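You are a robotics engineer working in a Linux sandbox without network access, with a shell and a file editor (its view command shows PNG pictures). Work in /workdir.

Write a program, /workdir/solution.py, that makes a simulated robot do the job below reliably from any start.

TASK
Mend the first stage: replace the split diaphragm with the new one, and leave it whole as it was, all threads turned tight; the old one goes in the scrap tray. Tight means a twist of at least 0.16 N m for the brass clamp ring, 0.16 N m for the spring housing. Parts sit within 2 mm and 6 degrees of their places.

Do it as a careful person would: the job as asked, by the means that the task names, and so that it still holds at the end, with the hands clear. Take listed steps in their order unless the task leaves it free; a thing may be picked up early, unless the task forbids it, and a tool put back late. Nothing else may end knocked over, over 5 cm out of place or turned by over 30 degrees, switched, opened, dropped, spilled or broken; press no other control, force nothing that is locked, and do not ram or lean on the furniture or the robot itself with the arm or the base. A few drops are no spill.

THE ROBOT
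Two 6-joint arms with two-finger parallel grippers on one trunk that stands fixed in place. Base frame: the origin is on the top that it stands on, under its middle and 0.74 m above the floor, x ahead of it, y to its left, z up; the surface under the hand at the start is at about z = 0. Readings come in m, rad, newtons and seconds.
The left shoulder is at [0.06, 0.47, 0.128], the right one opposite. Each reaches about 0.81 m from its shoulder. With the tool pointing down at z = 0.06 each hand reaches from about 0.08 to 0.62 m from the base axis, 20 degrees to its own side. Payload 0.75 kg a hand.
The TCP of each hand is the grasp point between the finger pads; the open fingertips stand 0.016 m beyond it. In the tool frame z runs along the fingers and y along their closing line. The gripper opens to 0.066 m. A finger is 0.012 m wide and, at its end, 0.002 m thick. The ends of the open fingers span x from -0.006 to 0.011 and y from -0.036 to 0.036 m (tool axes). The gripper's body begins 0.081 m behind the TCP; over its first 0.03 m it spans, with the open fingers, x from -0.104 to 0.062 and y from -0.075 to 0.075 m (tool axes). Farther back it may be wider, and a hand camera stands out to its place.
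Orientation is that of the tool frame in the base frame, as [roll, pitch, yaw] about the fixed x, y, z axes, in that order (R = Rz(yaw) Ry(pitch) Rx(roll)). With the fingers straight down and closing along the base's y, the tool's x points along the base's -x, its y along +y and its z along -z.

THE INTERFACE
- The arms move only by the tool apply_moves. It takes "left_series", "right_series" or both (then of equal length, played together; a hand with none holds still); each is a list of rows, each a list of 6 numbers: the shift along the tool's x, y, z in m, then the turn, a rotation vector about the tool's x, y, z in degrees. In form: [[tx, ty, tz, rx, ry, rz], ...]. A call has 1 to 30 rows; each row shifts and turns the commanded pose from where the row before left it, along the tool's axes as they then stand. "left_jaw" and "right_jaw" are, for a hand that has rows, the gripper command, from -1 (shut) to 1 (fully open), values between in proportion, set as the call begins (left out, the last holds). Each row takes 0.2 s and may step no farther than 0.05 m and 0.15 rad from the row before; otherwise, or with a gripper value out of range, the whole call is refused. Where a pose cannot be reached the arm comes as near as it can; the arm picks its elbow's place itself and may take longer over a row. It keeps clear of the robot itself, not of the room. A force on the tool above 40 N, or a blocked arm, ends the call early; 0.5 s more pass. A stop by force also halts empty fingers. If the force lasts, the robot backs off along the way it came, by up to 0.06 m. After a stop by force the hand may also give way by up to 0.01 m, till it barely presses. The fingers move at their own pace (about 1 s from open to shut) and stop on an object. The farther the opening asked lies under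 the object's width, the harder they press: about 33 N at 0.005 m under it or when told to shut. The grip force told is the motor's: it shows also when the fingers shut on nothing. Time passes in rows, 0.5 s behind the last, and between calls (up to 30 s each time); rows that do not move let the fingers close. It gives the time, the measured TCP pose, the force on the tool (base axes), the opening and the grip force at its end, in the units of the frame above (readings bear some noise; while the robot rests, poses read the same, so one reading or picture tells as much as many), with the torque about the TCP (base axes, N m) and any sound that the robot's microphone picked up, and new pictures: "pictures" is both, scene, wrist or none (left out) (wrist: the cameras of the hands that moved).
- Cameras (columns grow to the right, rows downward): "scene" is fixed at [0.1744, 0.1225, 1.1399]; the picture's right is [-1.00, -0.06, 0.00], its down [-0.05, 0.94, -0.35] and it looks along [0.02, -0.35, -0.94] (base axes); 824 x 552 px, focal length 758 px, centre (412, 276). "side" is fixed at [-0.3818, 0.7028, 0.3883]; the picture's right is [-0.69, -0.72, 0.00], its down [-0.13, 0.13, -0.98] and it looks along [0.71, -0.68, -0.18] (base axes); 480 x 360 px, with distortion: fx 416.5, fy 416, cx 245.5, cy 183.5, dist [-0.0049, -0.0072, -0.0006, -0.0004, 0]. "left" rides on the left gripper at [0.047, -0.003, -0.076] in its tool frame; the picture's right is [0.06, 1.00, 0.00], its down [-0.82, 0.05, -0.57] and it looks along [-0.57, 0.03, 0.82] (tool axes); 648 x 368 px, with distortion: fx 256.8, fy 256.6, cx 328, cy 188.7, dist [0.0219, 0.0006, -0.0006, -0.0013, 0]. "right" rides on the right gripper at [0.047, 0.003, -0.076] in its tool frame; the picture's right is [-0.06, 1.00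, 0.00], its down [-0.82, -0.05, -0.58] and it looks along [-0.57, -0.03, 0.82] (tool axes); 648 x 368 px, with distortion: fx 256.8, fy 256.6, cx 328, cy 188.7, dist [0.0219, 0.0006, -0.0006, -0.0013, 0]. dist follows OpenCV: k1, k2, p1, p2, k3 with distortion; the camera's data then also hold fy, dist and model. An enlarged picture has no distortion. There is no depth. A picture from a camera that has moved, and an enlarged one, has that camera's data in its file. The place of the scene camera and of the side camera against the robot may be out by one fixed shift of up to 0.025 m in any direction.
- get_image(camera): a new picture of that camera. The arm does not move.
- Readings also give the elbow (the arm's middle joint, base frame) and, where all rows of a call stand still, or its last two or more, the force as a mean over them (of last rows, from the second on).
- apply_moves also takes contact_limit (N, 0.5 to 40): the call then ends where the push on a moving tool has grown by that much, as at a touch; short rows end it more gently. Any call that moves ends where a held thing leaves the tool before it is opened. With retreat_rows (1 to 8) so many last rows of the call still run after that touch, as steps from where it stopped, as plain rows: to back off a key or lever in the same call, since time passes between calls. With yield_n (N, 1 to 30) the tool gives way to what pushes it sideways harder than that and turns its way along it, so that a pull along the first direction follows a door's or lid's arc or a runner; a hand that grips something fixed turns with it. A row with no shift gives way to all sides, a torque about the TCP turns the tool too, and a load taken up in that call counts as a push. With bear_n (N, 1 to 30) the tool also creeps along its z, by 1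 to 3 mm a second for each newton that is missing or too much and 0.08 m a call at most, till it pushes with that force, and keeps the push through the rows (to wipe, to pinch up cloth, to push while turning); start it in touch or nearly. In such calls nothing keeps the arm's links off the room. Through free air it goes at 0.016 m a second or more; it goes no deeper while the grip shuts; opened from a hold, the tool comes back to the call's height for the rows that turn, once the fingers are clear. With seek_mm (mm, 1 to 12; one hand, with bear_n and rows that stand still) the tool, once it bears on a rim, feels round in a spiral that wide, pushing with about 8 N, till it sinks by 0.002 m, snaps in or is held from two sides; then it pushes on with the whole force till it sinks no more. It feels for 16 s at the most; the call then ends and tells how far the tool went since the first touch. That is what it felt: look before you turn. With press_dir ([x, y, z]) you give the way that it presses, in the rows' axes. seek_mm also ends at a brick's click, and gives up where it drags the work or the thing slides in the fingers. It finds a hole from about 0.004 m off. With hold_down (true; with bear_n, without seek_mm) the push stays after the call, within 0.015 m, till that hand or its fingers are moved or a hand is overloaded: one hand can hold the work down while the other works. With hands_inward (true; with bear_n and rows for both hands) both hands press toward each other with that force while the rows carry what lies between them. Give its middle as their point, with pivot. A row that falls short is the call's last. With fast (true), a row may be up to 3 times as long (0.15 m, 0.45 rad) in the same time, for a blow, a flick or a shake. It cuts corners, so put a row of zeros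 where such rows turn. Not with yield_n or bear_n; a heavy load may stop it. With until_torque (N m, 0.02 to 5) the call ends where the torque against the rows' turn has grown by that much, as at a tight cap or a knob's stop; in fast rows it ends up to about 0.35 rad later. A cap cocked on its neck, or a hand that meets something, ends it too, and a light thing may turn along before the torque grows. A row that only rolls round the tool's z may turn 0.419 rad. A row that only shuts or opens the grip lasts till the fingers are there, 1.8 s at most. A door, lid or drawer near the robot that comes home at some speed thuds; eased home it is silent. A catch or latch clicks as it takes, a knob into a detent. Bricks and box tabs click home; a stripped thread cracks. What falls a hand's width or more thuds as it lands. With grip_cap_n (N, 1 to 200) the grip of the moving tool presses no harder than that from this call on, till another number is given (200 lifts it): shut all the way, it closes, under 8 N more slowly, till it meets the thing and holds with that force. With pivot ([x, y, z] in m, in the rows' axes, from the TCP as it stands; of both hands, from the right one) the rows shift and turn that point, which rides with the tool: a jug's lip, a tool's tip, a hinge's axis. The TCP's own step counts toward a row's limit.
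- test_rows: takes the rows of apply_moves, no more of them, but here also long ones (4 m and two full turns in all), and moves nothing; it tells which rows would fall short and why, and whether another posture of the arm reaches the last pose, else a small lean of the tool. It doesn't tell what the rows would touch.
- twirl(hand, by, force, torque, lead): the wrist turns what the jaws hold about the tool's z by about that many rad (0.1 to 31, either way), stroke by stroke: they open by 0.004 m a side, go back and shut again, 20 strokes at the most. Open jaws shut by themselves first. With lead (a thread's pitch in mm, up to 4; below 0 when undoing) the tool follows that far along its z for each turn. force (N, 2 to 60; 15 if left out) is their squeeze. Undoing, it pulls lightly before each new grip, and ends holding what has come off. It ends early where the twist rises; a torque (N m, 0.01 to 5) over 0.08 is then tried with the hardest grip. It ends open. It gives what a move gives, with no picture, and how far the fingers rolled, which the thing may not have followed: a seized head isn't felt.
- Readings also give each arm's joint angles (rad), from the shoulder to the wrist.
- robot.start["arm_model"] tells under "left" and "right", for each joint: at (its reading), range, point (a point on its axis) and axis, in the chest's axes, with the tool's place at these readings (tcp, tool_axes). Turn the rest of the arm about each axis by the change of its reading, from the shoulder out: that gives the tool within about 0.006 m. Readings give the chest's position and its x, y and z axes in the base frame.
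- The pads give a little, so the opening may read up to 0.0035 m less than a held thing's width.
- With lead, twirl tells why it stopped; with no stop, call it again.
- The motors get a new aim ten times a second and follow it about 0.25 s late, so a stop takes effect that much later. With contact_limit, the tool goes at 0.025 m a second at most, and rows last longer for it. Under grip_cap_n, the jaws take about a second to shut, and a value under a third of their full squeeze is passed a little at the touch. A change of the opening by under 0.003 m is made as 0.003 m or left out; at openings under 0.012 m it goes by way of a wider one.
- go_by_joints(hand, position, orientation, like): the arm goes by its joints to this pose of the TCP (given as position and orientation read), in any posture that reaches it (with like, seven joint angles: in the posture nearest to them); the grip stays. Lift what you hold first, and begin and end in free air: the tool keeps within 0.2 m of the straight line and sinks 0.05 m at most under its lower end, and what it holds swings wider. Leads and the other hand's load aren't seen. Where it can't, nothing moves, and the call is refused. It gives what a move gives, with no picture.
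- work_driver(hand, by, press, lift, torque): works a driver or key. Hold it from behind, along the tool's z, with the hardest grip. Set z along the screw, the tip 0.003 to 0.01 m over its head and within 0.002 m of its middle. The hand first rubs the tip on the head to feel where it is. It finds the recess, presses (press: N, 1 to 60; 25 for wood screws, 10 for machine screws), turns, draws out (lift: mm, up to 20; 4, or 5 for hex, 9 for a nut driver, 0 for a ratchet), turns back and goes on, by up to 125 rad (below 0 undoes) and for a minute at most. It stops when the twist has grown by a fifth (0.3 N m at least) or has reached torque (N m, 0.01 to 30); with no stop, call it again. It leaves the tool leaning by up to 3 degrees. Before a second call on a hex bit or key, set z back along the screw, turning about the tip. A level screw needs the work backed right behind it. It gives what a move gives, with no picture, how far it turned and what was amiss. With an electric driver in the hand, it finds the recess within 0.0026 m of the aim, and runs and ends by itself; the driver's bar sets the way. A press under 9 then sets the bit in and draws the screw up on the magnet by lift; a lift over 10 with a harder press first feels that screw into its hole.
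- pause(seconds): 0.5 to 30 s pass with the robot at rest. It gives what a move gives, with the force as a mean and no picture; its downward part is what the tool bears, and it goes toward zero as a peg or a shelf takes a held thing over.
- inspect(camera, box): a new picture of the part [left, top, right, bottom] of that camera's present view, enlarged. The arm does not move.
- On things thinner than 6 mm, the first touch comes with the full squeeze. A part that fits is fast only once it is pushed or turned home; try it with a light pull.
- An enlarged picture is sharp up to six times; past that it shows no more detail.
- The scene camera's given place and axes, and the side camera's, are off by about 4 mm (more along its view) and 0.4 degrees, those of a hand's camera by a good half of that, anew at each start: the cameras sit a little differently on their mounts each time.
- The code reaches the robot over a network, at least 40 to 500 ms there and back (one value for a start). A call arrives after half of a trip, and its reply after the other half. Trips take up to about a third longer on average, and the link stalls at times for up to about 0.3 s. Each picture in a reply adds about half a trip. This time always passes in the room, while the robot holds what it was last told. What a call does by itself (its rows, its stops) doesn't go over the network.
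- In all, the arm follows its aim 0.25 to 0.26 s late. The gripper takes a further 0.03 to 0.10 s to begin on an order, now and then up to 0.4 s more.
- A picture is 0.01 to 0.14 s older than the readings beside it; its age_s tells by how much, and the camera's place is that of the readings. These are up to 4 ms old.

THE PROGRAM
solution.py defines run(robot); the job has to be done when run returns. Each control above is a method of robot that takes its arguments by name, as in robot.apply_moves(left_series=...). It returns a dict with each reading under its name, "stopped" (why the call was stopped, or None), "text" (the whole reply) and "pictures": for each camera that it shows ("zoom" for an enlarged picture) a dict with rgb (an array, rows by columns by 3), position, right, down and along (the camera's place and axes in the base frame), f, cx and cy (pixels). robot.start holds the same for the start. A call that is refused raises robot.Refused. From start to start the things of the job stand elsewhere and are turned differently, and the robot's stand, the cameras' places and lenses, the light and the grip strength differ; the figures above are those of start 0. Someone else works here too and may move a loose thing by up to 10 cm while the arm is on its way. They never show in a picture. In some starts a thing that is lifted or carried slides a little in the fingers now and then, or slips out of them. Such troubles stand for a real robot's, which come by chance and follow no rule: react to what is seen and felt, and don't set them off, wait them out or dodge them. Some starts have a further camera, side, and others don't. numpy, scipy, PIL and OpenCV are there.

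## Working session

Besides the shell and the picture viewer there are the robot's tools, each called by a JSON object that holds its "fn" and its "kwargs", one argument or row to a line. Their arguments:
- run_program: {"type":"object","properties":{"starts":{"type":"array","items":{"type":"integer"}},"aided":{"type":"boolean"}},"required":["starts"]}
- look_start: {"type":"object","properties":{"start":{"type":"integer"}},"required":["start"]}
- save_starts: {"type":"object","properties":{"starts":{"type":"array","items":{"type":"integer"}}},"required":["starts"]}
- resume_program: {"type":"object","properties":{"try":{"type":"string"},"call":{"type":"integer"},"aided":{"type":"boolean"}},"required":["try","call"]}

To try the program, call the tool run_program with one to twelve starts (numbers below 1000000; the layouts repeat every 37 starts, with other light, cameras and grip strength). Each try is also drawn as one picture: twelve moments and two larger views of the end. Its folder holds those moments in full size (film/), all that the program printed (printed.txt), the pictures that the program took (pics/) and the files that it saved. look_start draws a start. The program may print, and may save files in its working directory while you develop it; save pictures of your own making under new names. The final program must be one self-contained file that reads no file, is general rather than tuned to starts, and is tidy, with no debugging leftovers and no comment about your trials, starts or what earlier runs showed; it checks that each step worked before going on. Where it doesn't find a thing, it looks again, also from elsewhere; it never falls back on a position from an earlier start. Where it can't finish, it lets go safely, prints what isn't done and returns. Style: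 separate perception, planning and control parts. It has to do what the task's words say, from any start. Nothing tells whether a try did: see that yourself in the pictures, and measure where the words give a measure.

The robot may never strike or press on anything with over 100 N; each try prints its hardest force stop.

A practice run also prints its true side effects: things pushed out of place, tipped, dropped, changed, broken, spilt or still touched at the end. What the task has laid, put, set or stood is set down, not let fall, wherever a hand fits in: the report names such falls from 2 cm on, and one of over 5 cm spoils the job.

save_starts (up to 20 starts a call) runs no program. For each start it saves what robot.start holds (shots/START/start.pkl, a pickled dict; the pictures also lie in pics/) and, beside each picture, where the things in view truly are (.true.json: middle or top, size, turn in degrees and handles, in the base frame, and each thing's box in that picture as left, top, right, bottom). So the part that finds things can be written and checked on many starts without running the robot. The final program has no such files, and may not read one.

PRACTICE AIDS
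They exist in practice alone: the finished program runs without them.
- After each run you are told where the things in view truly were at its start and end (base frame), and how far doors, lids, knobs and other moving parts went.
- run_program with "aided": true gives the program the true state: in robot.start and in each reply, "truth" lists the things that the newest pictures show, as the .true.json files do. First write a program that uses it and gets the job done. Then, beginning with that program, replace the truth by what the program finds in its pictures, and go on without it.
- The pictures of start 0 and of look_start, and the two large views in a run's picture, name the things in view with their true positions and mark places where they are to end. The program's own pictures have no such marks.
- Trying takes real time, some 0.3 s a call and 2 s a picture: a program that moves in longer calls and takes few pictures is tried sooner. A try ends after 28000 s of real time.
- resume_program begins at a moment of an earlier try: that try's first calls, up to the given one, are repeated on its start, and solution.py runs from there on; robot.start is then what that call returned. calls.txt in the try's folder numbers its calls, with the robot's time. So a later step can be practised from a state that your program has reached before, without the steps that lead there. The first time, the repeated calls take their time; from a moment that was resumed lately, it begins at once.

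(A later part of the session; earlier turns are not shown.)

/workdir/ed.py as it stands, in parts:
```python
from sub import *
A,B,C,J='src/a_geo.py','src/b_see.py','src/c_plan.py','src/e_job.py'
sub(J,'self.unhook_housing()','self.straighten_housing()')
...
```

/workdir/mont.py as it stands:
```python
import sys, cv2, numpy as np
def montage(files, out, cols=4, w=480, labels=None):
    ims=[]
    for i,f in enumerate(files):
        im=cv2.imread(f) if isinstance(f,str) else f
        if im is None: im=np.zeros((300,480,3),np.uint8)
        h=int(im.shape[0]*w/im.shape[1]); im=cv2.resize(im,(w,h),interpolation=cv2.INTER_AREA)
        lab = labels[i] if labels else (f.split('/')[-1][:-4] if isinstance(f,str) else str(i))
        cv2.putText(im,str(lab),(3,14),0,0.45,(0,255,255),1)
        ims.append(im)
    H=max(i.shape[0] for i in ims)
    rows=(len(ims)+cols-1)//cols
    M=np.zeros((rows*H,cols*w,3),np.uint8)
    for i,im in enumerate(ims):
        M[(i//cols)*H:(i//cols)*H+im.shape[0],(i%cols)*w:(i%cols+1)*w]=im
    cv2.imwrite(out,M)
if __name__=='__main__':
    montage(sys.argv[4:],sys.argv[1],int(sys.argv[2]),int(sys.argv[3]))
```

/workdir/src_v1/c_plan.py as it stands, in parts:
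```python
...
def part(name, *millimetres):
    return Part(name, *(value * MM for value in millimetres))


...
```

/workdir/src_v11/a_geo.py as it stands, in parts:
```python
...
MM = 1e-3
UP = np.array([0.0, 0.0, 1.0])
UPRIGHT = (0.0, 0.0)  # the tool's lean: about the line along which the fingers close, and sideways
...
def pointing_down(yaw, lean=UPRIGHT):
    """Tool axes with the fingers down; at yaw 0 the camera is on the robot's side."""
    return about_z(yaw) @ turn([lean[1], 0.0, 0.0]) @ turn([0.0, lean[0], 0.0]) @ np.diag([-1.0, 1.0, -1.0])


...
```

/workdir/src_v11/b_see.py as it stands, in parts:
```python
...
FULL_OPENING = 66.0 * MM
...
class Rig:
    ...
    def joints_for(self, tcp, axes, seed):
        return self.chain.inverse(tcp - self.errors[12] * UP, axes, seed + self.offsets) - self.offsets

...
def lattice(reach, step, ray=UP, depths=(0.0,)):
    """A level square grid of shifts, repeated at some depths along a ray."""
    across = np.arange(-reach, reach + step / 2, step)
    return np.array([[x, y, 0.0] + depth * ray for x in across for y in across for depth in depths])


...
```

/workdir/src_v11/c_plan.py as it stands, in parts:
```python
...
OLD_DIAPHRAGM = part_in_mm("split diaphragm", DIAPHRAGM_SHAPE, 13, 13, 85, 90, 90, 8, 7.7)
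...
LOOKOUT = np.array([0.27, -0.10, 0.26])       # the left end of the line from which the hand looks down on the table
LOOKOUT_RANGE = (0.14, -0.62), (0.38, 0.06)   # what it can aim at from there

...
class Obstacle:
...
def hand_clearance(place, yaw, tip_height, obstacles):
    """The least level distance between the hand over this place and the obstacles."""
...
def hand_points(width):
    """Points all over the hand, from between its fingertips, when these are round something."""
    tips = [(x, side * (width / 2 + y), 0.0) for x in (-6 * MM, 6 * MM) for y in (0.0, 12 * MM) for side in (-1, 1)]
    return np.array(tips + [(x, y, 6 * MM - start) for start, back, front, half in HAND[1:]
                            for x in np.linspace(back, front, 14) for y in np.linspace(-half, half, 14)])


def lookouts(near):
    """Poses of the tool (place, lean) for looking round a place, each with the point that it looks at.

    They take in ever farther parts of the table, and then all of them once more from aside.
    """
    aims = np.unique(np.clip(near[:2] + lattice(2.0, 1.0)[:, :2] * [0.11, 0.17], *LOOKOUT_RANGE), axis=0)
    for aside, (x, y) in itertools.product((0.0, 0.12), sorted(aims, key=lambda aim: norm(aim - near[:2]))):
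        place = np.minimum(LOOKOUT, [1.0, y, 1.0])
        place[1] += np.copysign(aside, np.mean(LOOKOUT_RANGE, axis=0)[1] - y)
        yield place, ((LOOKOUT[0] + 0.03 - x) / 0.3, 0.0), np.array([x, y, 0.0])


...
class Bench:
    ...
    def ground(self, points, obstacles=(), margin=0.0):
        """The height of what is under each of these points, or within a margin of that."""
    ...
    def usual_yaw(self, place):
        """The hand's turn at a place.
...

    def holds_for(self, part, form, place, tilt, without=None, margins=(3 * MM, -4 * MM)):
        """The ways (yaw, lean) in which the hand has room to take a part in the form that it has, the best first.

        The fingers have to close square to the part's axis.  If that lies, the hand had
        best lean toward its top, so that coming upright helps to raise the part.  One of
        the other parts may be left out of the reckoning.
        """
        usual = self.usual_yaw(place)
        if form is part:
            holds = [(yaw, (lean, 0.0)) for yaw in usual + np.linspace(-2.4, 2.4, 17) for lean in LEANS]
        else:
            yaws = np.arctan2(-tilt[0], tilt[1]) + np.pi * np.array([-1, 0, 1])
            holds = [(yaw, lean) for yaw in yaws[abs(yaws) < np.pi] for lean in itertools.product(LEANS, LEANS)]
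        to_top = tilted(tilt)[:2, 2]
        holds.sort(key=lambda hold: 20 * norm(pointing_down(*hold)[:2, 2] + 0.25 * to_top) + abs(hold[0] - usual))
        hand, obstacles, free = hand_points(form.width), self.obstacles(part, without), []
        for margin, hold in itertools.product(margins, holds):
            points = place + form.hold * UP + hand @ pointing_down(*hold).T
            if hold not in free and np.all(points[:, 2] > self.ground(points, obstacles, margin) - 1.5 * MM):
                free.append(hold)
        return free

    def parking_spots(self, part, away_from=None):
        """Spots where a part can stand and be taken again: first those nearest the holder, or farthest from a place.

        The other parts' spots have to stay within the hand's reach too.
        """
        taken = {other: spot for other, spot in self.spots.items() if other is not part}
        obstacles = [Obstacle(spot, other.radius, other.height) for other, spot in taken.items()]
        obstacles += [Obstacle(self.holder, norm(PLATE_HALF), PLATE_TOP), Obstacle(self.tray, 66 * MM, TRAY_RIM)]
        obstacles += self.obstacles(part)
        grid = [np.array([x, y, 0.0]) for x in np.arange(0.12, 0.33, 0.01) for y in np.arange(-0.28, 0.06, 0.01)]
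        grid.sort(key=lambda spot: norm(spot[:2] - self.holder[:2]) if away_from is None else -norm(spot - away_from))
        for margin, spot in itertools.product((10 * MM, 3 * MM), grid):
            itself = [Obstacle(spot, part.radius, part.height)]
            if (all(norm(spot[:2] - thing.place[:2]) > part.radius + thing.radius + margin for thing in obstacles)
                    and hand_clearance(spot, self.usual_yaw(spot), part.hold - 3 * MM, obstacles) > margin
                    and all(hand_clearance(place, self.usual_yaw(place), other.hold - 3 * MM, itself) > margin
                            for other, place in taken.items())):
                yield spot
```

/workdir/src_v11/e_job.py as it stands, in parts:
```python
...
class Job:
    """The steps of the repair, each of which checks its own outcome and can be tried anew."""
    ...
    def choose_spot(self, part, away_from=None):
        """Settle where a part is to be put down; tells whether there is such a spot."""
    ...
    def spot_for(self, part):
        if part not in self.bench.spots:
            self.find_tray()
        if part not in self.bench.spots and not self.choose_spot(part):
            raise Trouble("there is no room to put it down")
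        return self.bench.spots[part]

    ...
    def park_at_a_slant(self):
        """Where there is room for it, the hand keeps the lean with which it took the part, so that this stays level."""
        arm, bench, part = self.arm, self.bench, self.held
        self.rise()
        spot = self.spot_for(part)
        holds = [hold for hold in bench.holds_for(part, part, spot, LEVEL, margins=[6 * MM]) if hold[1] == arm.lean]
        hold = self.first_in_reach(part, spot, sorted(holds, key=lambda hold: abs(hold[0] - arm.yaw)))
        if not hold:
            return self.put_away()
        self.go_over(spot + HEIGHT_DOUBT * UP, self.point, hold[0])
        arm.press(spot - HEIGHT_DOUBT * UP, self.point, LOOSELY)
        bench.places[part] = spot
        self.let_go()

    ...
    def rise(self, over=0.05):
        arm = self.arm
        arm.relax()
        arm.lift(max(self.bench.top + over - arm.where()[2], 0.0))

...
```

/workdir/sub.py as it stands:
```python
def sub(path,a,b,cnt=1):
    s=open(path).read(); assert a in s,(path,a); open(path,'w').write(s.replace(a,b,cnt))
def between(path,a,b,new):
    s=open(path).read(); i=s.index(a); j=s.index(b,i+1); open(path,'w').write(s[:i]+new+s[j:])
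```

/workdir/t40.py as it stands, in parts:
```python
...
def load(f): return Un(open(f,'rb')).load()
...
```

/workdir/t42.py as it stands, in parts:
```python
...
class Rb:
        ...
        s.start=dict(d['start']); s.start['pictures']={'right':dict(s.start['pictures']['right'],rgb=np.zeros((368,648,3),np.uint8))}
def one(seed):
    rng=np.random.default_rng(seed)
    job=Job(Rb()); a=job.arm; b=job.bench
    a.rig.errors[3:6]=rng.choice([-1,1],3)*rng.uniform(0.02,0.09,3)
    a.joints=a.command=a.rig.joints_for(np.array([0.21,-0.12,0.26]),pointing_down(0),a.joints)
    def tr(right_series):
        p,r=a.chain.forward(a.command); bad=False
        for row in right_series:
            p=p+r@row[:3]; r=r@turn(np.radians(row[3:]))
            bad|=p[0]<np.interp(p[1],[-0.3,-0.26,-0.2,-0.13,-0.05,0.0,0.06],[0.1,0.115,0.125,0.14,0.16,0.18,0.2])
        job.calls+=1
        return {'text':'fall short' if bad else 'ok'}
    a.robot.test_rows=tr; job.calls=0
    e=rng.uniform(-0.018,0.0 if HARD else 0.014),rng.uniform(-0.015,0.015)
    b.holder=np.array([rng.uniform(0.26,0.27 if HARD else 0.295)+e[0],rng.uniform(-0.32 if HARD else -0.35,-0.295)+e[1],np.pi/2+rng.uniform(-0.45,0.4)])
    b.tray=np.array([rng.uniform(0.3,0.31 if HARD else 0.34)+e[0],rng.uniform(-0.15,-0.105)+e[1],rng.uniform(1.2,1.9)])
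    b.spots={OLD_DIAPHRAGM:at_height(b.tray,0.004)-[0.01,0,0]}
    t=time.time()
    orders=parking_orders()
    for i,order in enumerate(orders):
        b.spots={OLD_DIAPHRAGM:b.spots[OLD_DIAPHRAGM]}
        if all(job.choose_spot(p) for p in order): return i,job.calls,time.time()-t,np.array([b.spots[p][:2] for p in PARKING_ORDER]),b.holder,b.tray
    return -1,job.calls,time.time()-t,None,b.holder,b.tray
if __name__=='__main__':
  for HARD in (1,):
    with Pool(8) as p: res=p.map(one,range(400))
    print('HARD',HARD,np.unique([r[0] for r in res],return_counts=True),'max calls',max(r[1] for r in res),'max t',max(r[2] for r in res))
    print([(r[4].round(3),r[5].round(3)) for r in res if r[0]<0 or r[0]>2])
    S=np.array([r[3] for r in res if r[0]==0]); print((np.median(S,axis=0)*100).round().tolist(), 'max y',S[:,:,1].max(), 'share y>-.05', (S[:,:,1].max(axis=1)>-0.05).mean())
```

```bash
cd /workdir; grep -E "Trying to|GAVE UP|ALL DONE|Traceback|!!" runs/063_start*/out.txt | cut -c10-200; echo; f=runs/063_start367/out.txt; n=$(grep -n "stage stage 12" $f | cut -d: -f1); tail -n +$n $f | cut -c1-220 | head -40
```

```text
start333/out.txt:ALL DONE
start344/out.txt:ALL DONE
start345/out.txt:Trying to fit the clamp ring: it slipped out of the fingers.
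start345/out.txt:ALL DONE
start357/out.txt:Trying to fit the spring housing: it slipped out of the fingers.
start357/out.txt:Trying to fit the spring housing: it is nowhere to be found within reach.
start357/out.txt:Trying to fit the spring housing: it is nowhere to be found within reach.
start357/out.txt:Trying to fit the spring housing: it is nowhere to be found within reach.
start357/out.txt:Trying to fit the spring housing: it is nowhere to be found within reach.
start357/out.txt:Trying to fit the spring housing: it is nowhere to be found within reach.
start357/out.txt:GAVE UP fit the spring housing
start360/out.txt:ALL DONE
start361/out.txt:Trying to fit the spring pad: it first had to be stood where the upright hand can take it.
start361/out.txt:ALL DONE
start363/out.txt:ALL DONE
start364/out.txt:ALL DONE
start365/out.txt:!! #56 MOVED first stage body [0.291, -0.324, 0.045] -83.0 -> [0.288, -0.323, 0.045] -81.0
start365/out.txt:ALL DONE
start366/out.txt:ALL DONE
start367/out.txt:Trying to fit the spring housing: it first had to be stood where the upright hand can take it.
start367/out.txt:Trying to fit the spring housing: it first had to be stood where the upright hand can take it.
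start367/out.txt:Trying to fit the spring housing: it first had to be stood where the upright hand can take it.
start367/out.txt:Trying to fit the spring housing: it first had to be stood where the upright hand can take it.
start367/out.txt:Trying to fit the spring housing: it slipped out of the fingers.
start367/out.txt:Trying to fit the spring housing: it first had to be stood where the upright hand can take it.
start367/out.txt:GAVE UP fit the spring housing
start369/out.txt:Trying to take off the spring housing: it slipped out of the fingers.
start369/out.txt:ALL DONE

== mark 452 stage stage 12
#454 hover.go_over.travel t=574 tips=[ 249.  -300.2  163.7] tilt=[-0.   0.2] j6=-0.00 F=[2, 0, -5] Tz=-0.01 w=65.6 
#455 hover.go_over.travel t=579 tips=[311.9  -9.4  72.9] tilt=[ -1.7 -14.8] j6=-1.83 F=[0, 1, 3] Tz=-0.01 w=65.6 
  #456 fit pick.locate.sight spring housi d=[ 1.   1.2 -0.1] at [319.9  -8.2  -1.5] tilt=[-0.1 -0.1] share=0.87 | spring [338, -13, 0] y-163 t0 ; first [262, -306, 0] y-85 t0
#457 pick.grip.travel t=580 tips=[319.4  -8.   20.4] tilt=[ -0.8 -14. ] j6=-1.81 F=[1, 2, 4] Tz=-0.03 w=61.5 
#458 grip.approach.step t=582 tips=[319.5  -8.5  17.1] tilt=[ -0.8 -13.9] j6=-1.81 F=[1, 3, 4] Tz=-0.06 w=61.5 
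#459 grip.approach.step t=583 tips=[319.3  -8.4  13.5] tilt=[ -0.9 -13.9] j6=-1.81 F=[0, 0, 3] Tz=-0.08 w=61.5 
#460 pick.grip.relax t=584 tips=[319.4  -9.   13.5] tilt=[ -1.1 -13.9] j6=-1.80 F=[2, 6, 0] Tz=-0.09 w=47.6 
#461 fetch.pick.lift t=586 p=[318.5 -10.2   5.8] tilt=[ -1.9 -13.2] j6=-1.82 F=[-2, -1, -8] Tz=0.07 w=47.6 
#462 park_at_a_slant.rise.relax t=586 p=[319.2 -10.1   4.8] tilt=[ -1.8 -13.5] j6=-1.82 F=[4, 9, -1] Tz=-0.03 w=47.6 
#463 park_at_a_slant.rise.lift t=589 p=[319.4  -9.7 160.3] tilt=[ -1.3 -13.9] j6=-1.93 F=[-6, -15, -8] Tz=0.04 w=47.6 
#465 park_at_a_slant.go_over.travel t=592 p=[321.3 -10.    7.3] tilt=[ -1.2 -14.5] j6=-1.80 F=[1, 3, 2] Tz=-0.08 w=47.6 
#466 park_at_a_slant.press.step t=592 p=[320.4 -12.    3.3] tilt=[ -1.4 -14.5] j6=-1.79 F=[1, 1, 4] Tz=-0.05 w=47.6 
#467 park_at_a_slant.press.step t=594 p=[321.7 -11.9   2.4] tilt=[ -1.3 -14.9] j6=-1.79 F=[3, 4, 10] Tz=-0.03 w=47.6 
#468 park_at_a_slant.let_go.relax t=594 p=[321.7 -12.1   2.6] tilt=[ -1.4 -15. ] j6=-1.79 F=[0, -1, -3] Tz=0.03 w=47.6 
#469 park_at_a_slant.let_go.set_jaws t=595 p=[321.7 -12.1   2.7] tilt=[ -1.4 -15. ] j6=-1.79 F=[0, 0, -2] Tz=0.05 w=61.5 
#470 park_at_a_slant.let_go.lift t=597 tips=[319.4 -11.2  84.8] tilt=[ -1.3 -14.7] j6=-1.84 F=[0, -1, -5] Tz=0.04 w=61.5 
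#471 park_at_a_slant.let_go.set_jaws t=598 tips=[319.7 -11.4  85.5] tilt=[ -1.2 -14.7] j6=-1.84 F=[0, 1, -4] Tz=0.04 w=66.0 
Trying to fit the spring housing: it first had to be stood where the upright hand can take it.
== mark 471 trouble stage 12
#472 recover.recover.relax t=599 tips=[320.3 -11.2  85.9] tilt=[ -1.3 -14.9] j6=-1.84 F=[-2, -4, -3] Tz=0.06 w=66.0 
#473 recover.rise.relax t=600 tips=[320.3 -11.3  86. ] tilt=[ -1.3 -14.9] j6=-1.84 F=[-1, -2, -3] Tz=0.06 w=66.0 
#474 recover.rise.lift t=602 tips=[319.2 -11.7 171.4] tilt=[ -1.4 -14.9] j6=-1.91 F=[-4, -12, -5] Tz=0.06 w=66.0 
#476 hover.go_over.travel t=603 tips=[321.2  -8.9  86.2] tilt=[ -0.7 -14.8] j6=-1.85 F=[0, 1, 3] Tz=-0.07 w=66.0 
  #477 fit pick.locate.sight spring housi d=[ 1.1 -1.6 -1. ] at [321.1 -11.6  -1. ] tilt=[ 0.1 -0. ] share=0.91 | spring [339, -16, 0] y-162 t0 ; first [262, -306, 0] y-85 t0
#478 pick.grip.travel t=605 tips=[320.3 -11.4  22.7] tilt=[ -0.9 -14.5] j6=-1.81 F=[-1, 2, 3] Tz=-0.09 w=61.9 
#479 grip.approach.step t=606 tips=[320.  -12.1  17.1] tilt=[ -0.9 -14.5] j6=-1.80 F=[1, 2, 4] Tz=-0.07 w=61.9 
#480 grip.approach.step t=608 tips=[320.4 -12.2  13.9] tilt=[ -1.1 -14.5] j6=-1.80 F=[-1, -1, 3] Tz=-0.07 w=61.9 
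#481 pick.grip.relax t=609 tips=[319.7 -12.5  14.3] tilt=[ -1.1 -14.1] j6=-1.81 F=[-4, -9, 0] Tz=0.08 w=47.6 
#482 fetch.pick.lift t=610 p=[318.1 -12.1   6. ] tilt=[ -1.6 -13.4] j6=-1.83 F=[1, 1, -8] Tz=0.05 w=47.6 
#483 park_at_a_slant.rise.relax t=611 p=[319.2 -11.7   6. ] tilt=[ -1.5 -13.6] j6=-1.82 F=[4, 9, -2] Tz=-0.05 w=47.6 
#484 park_at_a_slant.rise.lift t=614 p=[317.7 -12.9 160. ] tilt=[ -1.2 -13.6] j6=-1.93 F=[-6, -14, -9] Tz=0.04 w=47.6 
#486 park_at_a_slant.go_over.travel t=616 p=[322.8  -9.    8. ] tilt=[ -1.  -14.7] j6=-1.81 F=[1, 2, 2] Tz=-0.1 w=47.6 
#487 park_at_a_slant.press.step t=617 p=[320.6 -11.4   3.8] tilt=[ -1.4 -14.5] j6=-1.80 F=[2, 3, 0] Tz=-0.09 w=47.6 
#488 park_at_a_slant.press.step t=618 p=[320.5 -10.    3.8] tilt=[ -1.2 -14.8] j6=-1.80 F=[-1, -3, 5] Tz=-0.02 w=47.6 
#489 park_at_a_slant.press.step t=619 p=[321.   -9.7   3.4] tilt=[ -1.1 -15.1] j6=-1.79 F=[3, 7, 12] Tz=-0.17 w=47.6 
#490 park_at_a_slant.let_go.relax t=620 p=[320.9  -9.8   3.7] tilt=[ -1.  -15.2] j6=-1.79 F=[0, 2, 0] Tz=-0.03 w=47.6 
#491 park_at_a_slant.let_go.set_jaws t=621 p=[321.   -9.8   3.7] tilt=[ -1.  -15.2] j6=-1.79 F=[1, 4, 1] Tz=-0.07 w=61.5 
#492 park_at_a_slant.let_go.lift t=623 tips=[318.8  -8.9  85.1] tilt=[ -1.1 -14.9] j6=-1.85 F=[0, -1, -6] Tz=0.03 w=61.5 
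#493 park_at_a_slant.let_go.set_jaws t=624 tips=[318.6  -9.5  85.8] tilt=[ -1.2 -14.9] j6=-1.85 F=[0, 0, -5] Tz=0.08 w=65.6 
```

```bash
cd /workdir && f=runs/063_start357/out.txt; n=$(grep -n "stage stage 12" $f | cut -d: -f1); tail -n +$n $f | cut -c1-200 | head -60
```

```text
== mark 394 stage stage 12
#396 hover.go_over.travel t=516 tips=[ 267.8 -286.7  161.6] tilt=[-0.4  0.3] j6=0.02 F=[-4, -5, -5] Tz=0.0 w=65.5 
#397 hover.go_over.travel t=520 tips=[186.1 -51.9  76.9] tilt=[-0.4 -0.4] j6=0.02 F=[-1, 0, 2] Tz=0.02 w=65.5 
  #398 fit pick.locate.sight spring housi d=[1.2 0.4 0.1] at [190.5 -50.2  -2.4] tilt=[ 0.1 -0.1] share=0.91 | spring [201, -64, 0] y-168 t0 ; first [266, -303, 0] y-76 t0
#399 pick.grip.travel t=522 tips=[191.7 -49.2  20.6] tilt=[-0.1  0.2] j6=0.00 F=[0, 3, 4] Tz=0.0 w=61.6 
#400 grip.approach.step t=523 tips=[190.7 -49.3  16.1] tilt=[-0.1  0.2] j6=0.00 F=[2, 3, 4] Tz=0.01 w=61.6 
#401 grip.approach.step t=524 tips=[190.7 -49.5  13.9] tilt=[-0.   0.2] j6=0.00 F=[1, 2, 4] Tz=0.04 w=61.6 
#402 pick.grip.relax t=525 tips=[190.6 -49.6  13.6] tilt=[-0.2  0.2] j6=0.00 F=[0, 2, 0] Tz=0.02 w=48.2 
#403 fetch.pick.lift t=527 p=[189.6 -51.3   5.1] tilt=[-0.7  0.5] j6=0.01 F=[-1, 0, -9] Tz=0.02 w=48.2 
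#404 lower_in.go_over.travel t=529 p=[188.7 -53.2 160. ] tilt=[ 0.2 -0.3] j6=0.01 F=[0, 2, 1] Tz=0.05 w=0.0 stopped in row 5 (right hand): the held thing left the tool; the commanded pose is now the m
#405 lower_in.go_over.travel t=530 p=[188.8 -53.2 159.9] tilt=[ 0.1 -0.4] j6=0.01 F=[0, 2, 1] Tz=0.03 w=0.0 
Trying to fit the spring housing: it slipped out of the fingers.
== mark 405 trouble stage 12
#406 recover.recover.relax t=531 tips=[191.2 -51.7 178.9] tilt=[ 0.6 -0.2] j6=0.01 F=[0, 1, -4] Tz=0.01 w=14.0 
#407 recover.rise.relax t=532 tips=[193.3 -50.8 181.1] tilt=[ 1.1 -0. ] j6=0.01 F=[-2, -3, -5] Tz=0.02 w=14.0 
#408 recover.rise.lift t=533 tips=[193.6 -50.9 181.5] tilt=[ 1.  -0.1] j6=0.01 F=[-1, -3, -5] Tz=0.04 w=14.0 
#410 hover.go_over.travel t=535 tips=[191.2 -48.6  92. ] tilt=[1.2 0. ] j6=0.00 F=[1, 2, 4] Tz=-0.04 w=65.5 
  #411 fit pick.locate.sight spring housi d=[ 0.7  3.3 -0.4] at [189.4 -49.9  -0.4] tilt=[0.1 0.2] share=0.05 | spring [86, -144, -16] y157 t105 ; first [266, -303, 0] y-76 t0
#412 look_round.go_over.travel t=536 tips=[190.9 -48.9 163.6] tilt=[-0. -0.] j6=0.01 F=[0, -3, -5] Tz=0.01 w=65.5 
#413 look_round.go_over.travel t=539 tips=[ 269.8 -112.5  243. ] tilt=[-0.  1.] j6=1.04 F=[-1, 0, -6] Tz=0.01 w=65.5 
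  #414 outline [[0.297, -0.113, 4.74]] | scrap [305, -129, 0] y-92 t0 ; first [266, -303, 0] y-76 t0 ; spring [86, -144, -16] y157 t105
#415 look_round.go_over.travel t=541 tips=[264.7 -99.1 245.3] tilt=[ 0.3 21.1] j6=1.03 F=[-10, -11, -8] Tz=-0.06 w=65.5 
  #416 standing [[275.0, -83.0, 4.0], [285.0, -3.0, 0.0]]
  #416 outline [] | scrap [305, -129, 0] y-92 t0 ; first [266, -303, 0] y-76 t0 ; spring [86, -144, -16] y157 t105
  #417 fit locate.search.sight spring housi d=[-7.3  5.7  0.2] at [267.4 -77.5   4.2] tilt=[0.2 0.1] share=0.14 | spring [86, -144, -16] y157 t105 ; first [266, -303, 0] y-76 t0
  #418 fit locate.search.sight spring housi d=[-5.9 -5.6  0. ] at [278.9  -8.8   0. ] tilt=[0. 0.] share=0.00 | spring [86, -144, -16] y157 t105 ; first [266, -303, 0] y-76 t0
#419 look_round.go_over.travel t=544 tips=[ 262.3 -100.8  246.4] tilt=[-0.  30.4] j6=1.05 F=[-10, -12, -8] Tz=-0.07 w=65.5 
  #420 standing [[110.0, -139.0, 0.0], [96.0, -99.0, 0.0], [132.0, -119.0, 0.0]]
  #420 outline [] | scrap [305, -129, 0] y-92 t0 ; first [266, -303, 0] y-76 t0 ; spring [86, -144, -16] y157 t105
  #421 fit locate.search.sight spring housi d=[-0.9  0.7  0. ] at [ 109.1 -138.5    0. ] tilt=[ 0.  -0.1] share=0.16 | spring [86, -144, -16] y157 t105 ; first [266, -303, 0] y-76 t0
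  #422 fit locate.search.sight spring housi d=[ 3.  -0.2  0. ] at [ 99.  -99.5   0. ] tilt=[-0.1  0.1] share=0.15 | spring [86, -144, -16] y157 t105 ; first [266, -303, 0] y-76 t0
  #423 fit locate.search.sight spring housi d=[-4.5  0.1 -0. ] at [ 127.5 -119.1   -0. ] tilt=[-0.1  0.1] share=0.15 | spring [86, -144, -16] y157 t105 ; first [266, -303, 0] y-76 t0
#424 look_round.go_over.travel t=549 tips=[270.  -97.9 242.4] tilt=[0.1 0.5] j6=1.06 F=[7, 12, 6] Tz=-0.02 w=65.5 
  #425 standing [[367.0, -111.0, 0.0], [309.0, -143.0, 4.0], [373.0, -153.0, 0.0]]
  #425 outline [] | scrap [305, -129, 0] y-92 t0 ; first [266, -303, 0] y-76 t0 ; spring [86, -144, -16] y157 t105
  #426 fit locate.search.sight spring housi d=[-3.7 -5.8  0. ] at [ 363. -117.    0.] tilt=[-0.1  0.1] share=0.13 | spring [86, -144, -16] y157 t105 ; first [266, -303, 0] y-76 t0
  #427 fit locate.search.sight spring housi d=[-0.7  0.2 -0.1] at [ 308.  -143.     3.9] tilt=[0.1 0. ] share=0.12 | spring [86, -144, -16] y157 t105 ; first [266, -303, 0] y-76 t0
  #428 fit locate.search.sight spring housi d=[ 3.5 -6.2  0.1] at [ 376.2 -159.5    0.1] tilt=[ 0.  -0.1] share=0.12 | spring [86, -144, -16] y157 t105 ; first [266, -303, 0] y-76 t0
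#429 look_round.go_over.travel t=553 tips=[ 263.7 -101.5  246.1] tilt=[-0.5 21.1] j6=1.04 F=[-9, -10, -7] Tz=-0.05 w=65.5 
  #430 standing [[267.0, -6.0, 0.0]]
  #430 outline [] | scrap [305, -129, 0] y-92 t0 ; first [266, -303, 0] y-76 t0 ; spring [86, -144, -16] y157 t105
  #431 fit locate.search.sight spring housi d=[0.  1.8 0. ] at [266.8  -4.2   0. ] tilt=[0. 0.] share=0.00 | spring [86, -144, -16] y157 t105 ; first [266, -303, 0] y-76 t0
#432 look_round.go_over.travel t=556 tips=[ 261.4 -100.2  246.5] tilt=[ 0.4 30.5] j6=1.05 F=[-11, -12, -7] Tz=-0.06 w=65.5 
  #433 standing []
  #433 outline [] | scrap [305, -129, 0] y-92 t0 ; first [266, -303, 0] y-76 t0 ; spring [86, -144, -16] y157 t105
#434 look_round.go_over.travel t=560 tips=[269.8 -98.3 242.2] tilt=[-0.1  0.3] j6=1.06 F=[7, 12, 6] Tz=0.01 w=65.5 
  #435 standing [[305.0, 182.0, 0.0], [371.0, -56.0, 0.0], [271.0, 146.0, 0.0]]
  #435 outline [] | scrap [305, -129, 0] y-92 t0 ; first [266, -303, 0] y-76 t0 ; spring [86, -144, -16] y157 t105
  #436 fit locate.search.sight spring housi d=[0.9 1.1 0.1] at [305.6 183.1   0.1] tilt=[ 0.3 -0.1] share=0.11 | spring [86, -144, -16] y157 t105 ; first [266, -303, 0] y-76 t0
  #437 fit locate.search.sight spring housi d=[ 1.6  2.4 -0.3] at [372.4 -53.6  -0.3] tilt=[-0.   0.4] share=0.09 | spring [86, -144, -16] y157 t105 ; first [266, -303, 0] y-76 t0
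  #438 fit locate.search.sight spring housi d=[ 2.2 -0.1 -0. ] at [273.  145.9  -0. ] tilt=[0.1 0.2] share=0.11 | spring [86, -144, -16] y157 t105 ; first [266, -303, 0] y-76 t0
#439 look_round.go_over.travel t=564 tips=[ 263.5 -224.6  247.1] tilt=[ 0.  21.5] j6=0.78 F=[8, 8, 3] Tz=-0.08 w=65.5 
  #440 standing []
  #440 outline [[0.23, -0.242, 0.42]] | scrap [305, -129, 0] y-92 t0 ; first [266, -303, 0] y-76 t0 ; spring [86, -144, -16] y157 t105
  #441 fit search.sight_lying_housing.fit_best spring housi d=[ 2.6  0.6 -0.1] at [ 258.6 -229.5   16.4] tilt=[-42.3  92.6] share=0.24 | spring [86, -144, -16] y157 t105 ; first [266, -303, 0] y-76 t0
  #441 fit search.sight_lying_housing.fit_best spring housi d=[3.2 2.3 0.1] at [ 258.3 -226.1   16.6] tilt=[-49.3  91. ] share=0.15 | spring [86, -144, -16] y157 t105 ; first [266, -303, 0] y-76 t0
  #441 fit search.sight_lying_housing.fit_best spring housi d=[-0.4  1.  -0. ] at [ 256.3 -231.    16.5] tilt=[-29.2  96.7] share=0.55 | spring [86, -144, -16] y157 t105 ; first [266, -303, 0] y-76 t0
  #441 fit search.sight_lying_housing.fit_best spring housi d=[ 5.6 -4.7  0.1] at [ 259.8 -231.4   16.6] tilt=[-57.3  87.4] share=0.17 | spring [86, -144, -16] y157 t105 ; first [266, -303, 0] y-76 t0
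  #441 fit search.sight_lying_housing.fit_best spring housi d=[ 1.7 -6.3  0. ] at [ 259.1 -240.1   16.5] tilt=[-28.2  96.7] share=0.67 | spring [86, -144, -16] y157 t105 ; first [266, -303, 0] y-76 t0
#442 look_round.go_over.travel t=568 tips=[ 262.4 -223.3  246. ] tilt=[ 0.3 30.5] j6=0.76 F=[-9, -7, -5] Tz=-0.05 w=65.5 
```

```bash
cd /workdir && R=runs/063_start357; grep -E "outline \[\[|fit search.sight_lying" $R/out.txt | cut -c1-130 | awk '{print}' | grep -E "outline" | sed -n 1,40p | cut -c1-110 | awk 'NR<=24'; ls $R/c*_scene.png; python3 mont.py pics/m.png 2 700 $R/c420_zoom.png $R/c443_zoom.png $R/c416_zoom.png $(ls $R/c*_scene.png | tail -1)
```

```text
  #2 outline [[0.28, -0.342, 4.98]] | scrap [305, -129, 0] y-92 t0 ; first [266, -303, 0] y-76 t0 ; spring [26
  #14 outline [[0.297, -0.11, 4.74]] | scrap [305, -129, 0] y-92 t0 ; first [266, -303, 0] y-76 t0 ; spring [2
  #193 outline [[0.296, -0.111, 1.56]] | scrap [305, -129, 0] y-92 t0 ; first [266, -303, 0] y-76 t0 ; spring 
  #209 outline [[0.298, -0.112, 4.74]] | scrap [305, -129, 0] y-92 t0 ; first [266, -303, 0] y-76 t0 ; spring 
  #414 outline [[0.297, -0.113, 4.74]] | scrap [305, -129, 0] y-92 t0 ; first [266, -303, 0] y-76 t0 ; spring 
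  #440 outline [[0.23, -0.242, 0.42]] | scrap [305, -129, 0] y-92 t0 ; first [266, -303, 0] y-76 t0 ; spring [
  #443 outline [[0.221, -0.26, 4.68]] | scrap [305, -129, 0] y-92 t0 ; first [266, -303, 0] y-76 t0 ; spring [
  #449 outline [[0.443, -0.123, 2.88]] | scrap [305, -129, 0] y-92 t0 ; first [266, -303, 0] y-76 t0 ; spring 
  #455 outline [[0.289, -0.242, 5.16], [0.235, -0.332, 4.92], [0.235, -0.257, 1.74]] | scrap [305, -129, 0] y-
  #465 outline [[0.407, -0.371, 1.62], [0.407, -0.125, 3.36]] | scrap [305, -129, 0] y-92 t0 ; first [266, -30
  #472 outline [[0.257, -0.49, 4.26], [0.221, -0.271, 4.68], [0.239, -0.334, 1.92]] | scrap [305, -129, 0] y-9
  #479 outline [[0.236, -0.334, 4.86]] | scrap [305, -129, 0] y-92 t0 ; first [266, -303, 0] y-76 t0 ; spring 
  #485 outline [[0.241, -0.334, 1.8], [0.283, -0.523, 3.36], [0.268, -0.475, 0.24]] | scrap [305, -129, 0] y-9
  #491 outline [[0.296, -0.49, 1.62], [0.419, -0.496, 4.86], [0.41, -0.262, 1.32]] | scrap [305, -129, 0] y-92
  #517 outline [[0.227, -0.248, 0.54], [0.227, -0.296, 4.86]] | scrap [305, -129, 0] y-92 t0 ; first [266, -30
  #521 outline [[0.218, -0.266, 1.98], [0.224, -0.302, 4.98]] | scrap [305, -129, 0] y-92 t0 ; first [266, -30
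  #528 outline [[0.455, -0.177, 3.12], [0.407, -0.126, 3.36]] | scrap [305, -129, 0] y-92 t0 ; first [266, -30
  #535 outline [[0.238, -0.329, 1.68], [0.265, -0.233, 0.42]] | scrap [305, -129, 0] y-92 t0 ; first [266, -30
  #544 outline [[0.407, -0.131, 1.32], [0.428, -0.353, 6.18], [0.398, -0.185, 1.92]] | scrap [305, -129, 0] y-
  #552 outline [[0.221, -0.268, 4.92], [0.242, -0.487, 4.86]] | scrap [305, -129, 0] y-92 t0 ; first [266, -30
  #558 outline [[0.221, -0.268, 4.8], [0.227, -0.304, 4.8]] | scrap [305, -129, 0] y-92 t0 ; first [266, -303,
  #563 outline [[0.241, -0.274, 4.5], [0.268, -0.466, 0.24], [0.283, -0.517, 3.36]] | scrap [305, -129, 0] y-9
  #569 outline [[0.299, -0.484, 4.98], [0.416, -0.484, 4.62], [0.413, -0.418, 4.62]] | scrap [305, -129, 0] y-
  #581 outline [[0.299, -0.111, 4.74]] | scrap [305, -129, 0] y-92 t0 ; first [266, -303, 0] y-76 t0 ; spring 
runs/063_start357/c1257_scene.png
```

View /workdir/pics/m.png

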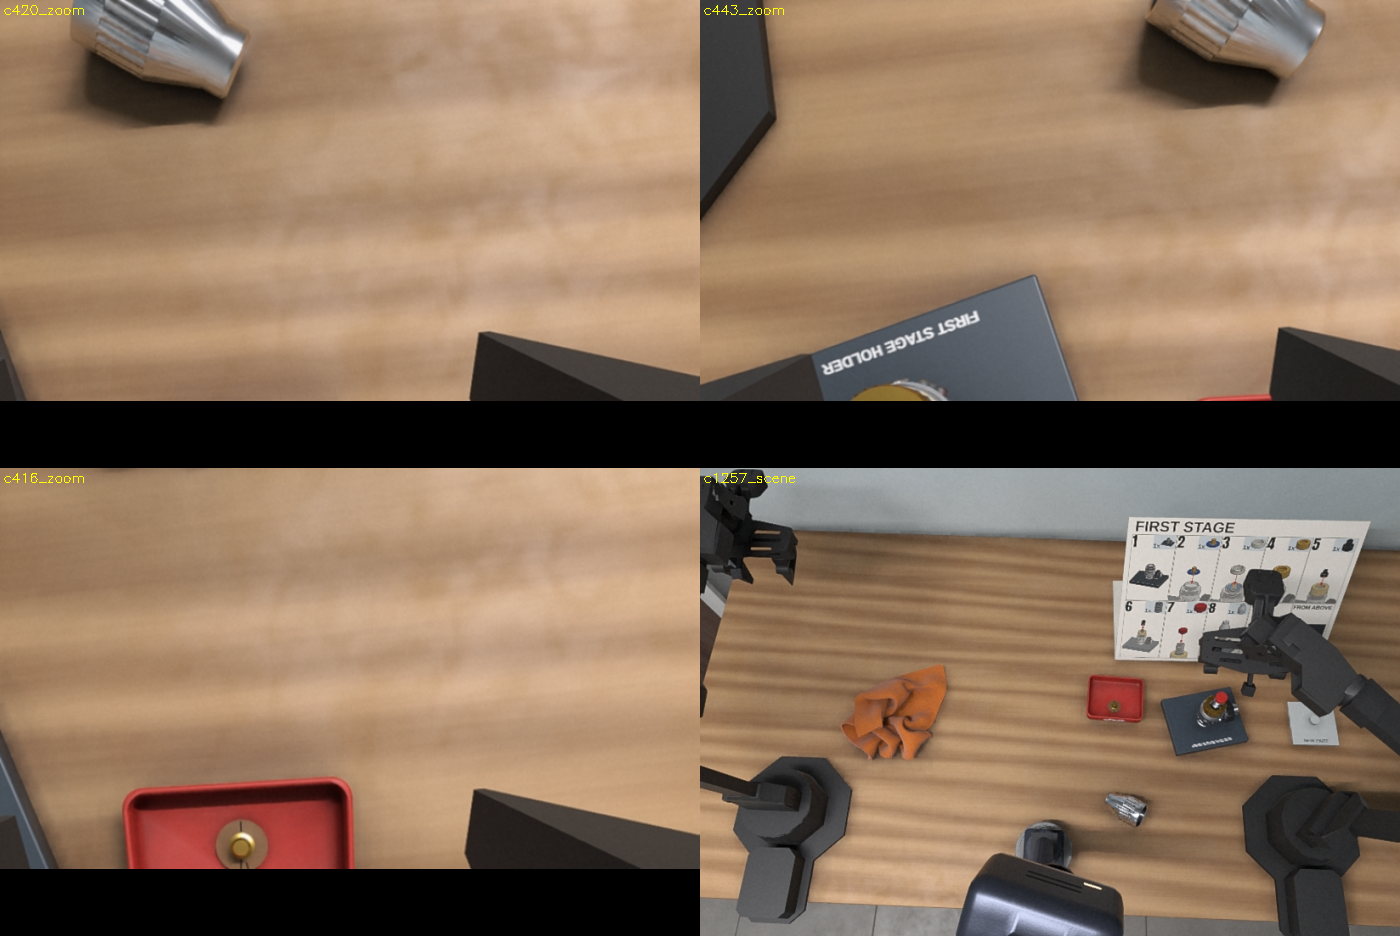

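```bash
cd /workdir && python3 - <<'EOF'
from sub import *
p='src/c_plan.py'
sub(p,'''    def holds_for(self''','''    def has_room(self, hand, place, hold, obstacles, margin):
        """Whether the points of the hand, with its fingertips round a place, keep a margin from everything."""
        points = place + hand @ pointing_down(*hold).T
        return np.all(points[:, 2] > self.ground(points, obstacles, margin) - 1.5 * MM)

    def holds_for(self''')
sub(p,"""            points = place + form.hold * UP + hand @ pointing_down(*hold).T
            if hold not in free and np.all(points[:, 2] > self.ground(points, obstacles, margin) - 1.5 * MM):
""","""            if hold not in free and self.has_room(hand, place + form.hold * UP, hold, obstacles, margin):
""")
between(p,"        obstacles = [Obstacle(spot, other.radius, other.height) for other","        grid = [","""        obstacles = [Obstacle(spot, other.radius, other.height) for other, spot in taken.items()]
        hand, obstacles = hand_points(FULL_OPENING), obstacles + self.obstacles(part)
""")
between(p,"        for margin, spot in itertools.product((10 * MM, 3 * MM), grid):","                    and all(hand_clearance(place","""        for margin, spot in itertools.product((10 * MM, 5 * MM), grid):
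            itself, yaw = [Obstacle(spot, part.radius, part.height)], self.usual_yaw(spot)
            if (self.ground(spot[None], obstacles, part.radius + 2 * margin)[0] == 0
                    and hand_clearance(spot, yaw, part.hold - 3 * MM, obstacles) > margin
                    and self.has_room(hand, spot + part.hold * UP, (yaw, UPRIGHT), [], margin)
""")
sub(p,"LOOKOUT_RANGE = (0.14, -0.62), (0.38, 0.06)","LOOKOUT_RANGE = (0.08, -0.62), (0.38, 0.06)")
sub(p,"""    aims = np.unique(np.clip(near[:2] + lattice(2.0, 1.0)[:, :2] * [0.11, 0.17], *LOOKOUT_RANGE), axis=0)
""","""    aims = np.clip(near[:2] + lattice(2.0, 1.0)[:, :2] * [0.11, 0.17], *LOOKOUT_RANGE)
    aims = np.unique([(x if y > -0.3 else max(x, 0.14), y) for x, y in aims], axis=0)  # not at the arm's own foot
""")
sub(p,"place = np.minimum(LOOKOUT, [1.0, y, 1.0])","place = np.minimum(LOOKOUT, [x + 0.13, y, 1.0])")
sub(p,"((LOOKOUT[0] + 0.03 - x) / 0.3, 0.0)","((place[0] + 0.03 - x) / 0.3, 0.0)")
p='src/e_job.py'
sub(p,"""        self.rise()
        spot = self.spot_for(part)
        holds =""","""        self.rise()
        if part is not OLD_DIAPHRAGM:
            self.choose_spot(part)
        spot = self.spot_for(part)
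        holds =""")
s=open('t42.py').read()
s=s.replace("    b.spots={OLD_DIAPHRAGM:at_height","""    if HARD==2:
        D=load(REAL[seed]); b.holder=D['bench']['holder']+np.r_[rng.normal(0,0.001,2),0]; b.tray=D['bench']['tray']+rng.normal(0,1,3)*[0.002,0.002,0.05]; a.rig.errors=D['errors']
    b.spots={OLD_DIAPHRAGM:at_height""",1).replace("for HARD in (1,)","for HARD in (2,1)").replace("range(400)","range(len(REAL) if HARD==2 else 120)")
s=s.replace("def one(seed)","""seen={}
for f in sorted(glob.glob('runs/0[4-6]*_start*/')):
    st=sorted(glob.glob(f+'state_*.pkl'))
    if len(st)>1 and st[0].endswith('000.pkl'): seen[int(f.split('start')[1][:-1])%37]=st[1]
REAL=[seen[k] for k in sorted(seen)]+[seen[34]]*12
def one(seed)""")
s=s.replace("    S=np.array","    if HARD==2: print(len(seen),[(k,r[0],(r[3]*100).round().astype(int).tolist()) for k,r in zip(sorted(seen)+[34]*12,res) if r[0]!=0 or r[3][:,1].max()>-0.05])\n    S=np.array")
open('t42.py','w').write(s)
EOF
time python3 t42.py; cat > t45.py <<'EOF'
exec(open('t42.py').read().split("seen={}")[0])
job=Job(Rb()); a=job.arm
worst={}
for e in itertools.product((-0.09,0.09),repeat=3):
  a.rig.errors[3:6]=e
  for near in ([0.19,-0.05],[0.15,-0.27],[0.19,-0.3],[0.19,-0.13],[0.3,-0.5]):
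    for place,lean,aim in lookouts(np.array(near+[0])):
        j=a.rig.joints_for(place,pointing_down(0,lean),np.array([0.8,0.3,1.1,0,1.9,0.8]))
        k=tuple(place[:2].round(2)); worst[k]=max(worst.get(k,0),j[4])
print(sorted([(round(float(v),2),[float(x) for x in k]) for k,v in worst.items()])[-14:])
EOF
python3 t45.py
```

```text
HARD 2 (array([0]), array([48])) max calls 12 max t 1.2704672813415527
[]
36 [(8, 0, [[16, -28], [20, -21], [22, -17], [21, -11], [24, -5]]), (12, 0, [[18, -22], [14, -28], [21, -18], [20, -12], [21, -5]]), (22, 0, [[16, -26], [19, -19], [20, -15], [19, -10], [27, -3]]), (26, 0, [[16, -26], [19, -20], [20, -16], [19, -10], [26, -4]]), (27, 0, [[16, -27], [19, -21], [20, -17], [18, -11], [21, -4]]), (28, 0, [[15, -27], [18, -20], [19, -16], [18, -11], [22, -4]]), (31, 0, [[17, -27], [18, -22], [20, -18], [18, -12], [28, -4]]), (34, 0, [[24, -19], [13, -27], [15, -20], [16, -15], [19, -4]]), (34, 0, [[24, -19], [13, -27], [15, -20], [16, -15], [19, -4]]), (34, 0, [[12, -28], [15, -20], [23, -18], [16, -14], [18, -4]]), (34, 0, [[24, -19], [13, -27], [15, -20], [16, -15], [19, -4]]), (34, 0, [[24, -19], [13, -27], [15, -20], [16, -15], [19, -4]]), (34, 0, [[13, -27], [15, -20], [25, -18], [16, -14], [18, -4]])]
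[[19.0, -24.0], [18.0, -23.0], [19.0, -20.0], [19.0, -15.0], [19.0, -7.0]] max y -0.029999999999999805 share y>-.05 0.2708333333333333
HARD 1 (array([0, 1]), array([118,   2])) max calls 69 max t 2.7822351455688477
[]
[[14.0, -27.0], [16.0, -21.0], [19.0, -18.0], [18.0, -13.0], [20.0, -6.0]] max y 0.04000000000000026 share y>-.05 0.4491525423728814
[(2.13, [0.27, -0.3]), (2.14, [0.27, -0.62]), (2.14, [0.27, -0.32]), (2.15, [0.27, -0.61]), (2.15, [0.27, -0.33]), (2.16, [0.27, -0.35]), (2.17, [0.21, -0.39]), (2.17, [0.27, -0.39]), (2.17, [0.27, -0.38]), (2.17, [0.27, -0.1]), (2.19, [0.27, -0.5]), (2.19, [0.27, -0.49]), (2.19, [0.27, -0.47]), (2.19, [0.27, -0.44])]
real	0m20.593s
user	0m39.121s
sys	0m0.508s
```

```bash
cd /workdir && ls && cat mk.sh final.sh && cat e20.py && wc -l src/* && cp -r src src_v12
```

```text
a1.py
a2.py
a3.py
a4.py
audit.py
dev2.py
devlib.py
drift.py
ds.sh
e1.py
e10.py
e11.py
e2.py
e20.py
e21.py
e22.py
e23.py
e24.py
e25.py
e26.py
e27.py
e28.py
e29.py
e3.py
e30.py
e31.py
e32.py
e33.py
e34.py
e35.py
e36.py
e4.py
e5.py
e6.py
e7.py
e8.py
e9.py
ed.py
ev.py
fails.sh
fin.py
final.sh
final_v10.py
fitstat.py
hy.py
ins.py
lag.py
last.sh
layouts.pkl
mk.sh
mont.py
moved.py
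o.sh
off.py
pics
plot.py
reachP.pkl
rs.sh
runs
sd.py
shapes0.py
shots
solution.py
src
src_v1
src_v10
src_v11
src_v2
src_v3
src_v4
src_v5
src_v6
src_v7
src_v8
src_v9
start0
sub.py
t1.py
t10.py
t11.py
t12.py
t13.py
t14.py
t15.py
t16.py
t17.py
t18.py
t19.py
t2.py
t20.py
t21.py
t22.py
t23.py
t24.py
t25.py
t26.py
t27.py
t28.py
t29.py
t3.py
t30.py
t31.py
t32.py
t33.py
t34.py
t35.py
t36.py
t4.py
t40.py
t41.py
t42.py
t43.py
t44.py
t45.py
t5.py
t6.py
t7.py
t8.py
t9.py
vis.py
#!/bin/bash
# mk.sh eNN.py [runs/xxx/state_NNN.pkl]
cat src/[a-e]_*.py src/z_dev.py $1 > solution.py
if [ -n "$2" ]; then python3 -c "
import base64,zlib,sys
print('STATE=%r'%base64.b64encode(zlib.compress(open('$2','rb').read())).decode())" >> solution.py; fi
python3 -c "import ast;ast.parse(open('solution.py').read())"
#!/bin/bash
cat src/[a-e]_*.py > solution.py; awk 'length>120 {print FNR": "length}' solution.py; python3 -c "import solution"; rm -rf __pycache__; wc -l solution.py
def main(r):
    job=Job(r); r.job=job; go_on(job,0)
  115 src/a_geo.py
  516 src/b_see.py
  234 src/c_plan.py
  320 src/d_ctl.py
  579 src/e_job.py
  113 src/z_dev.py
 1877 total
```

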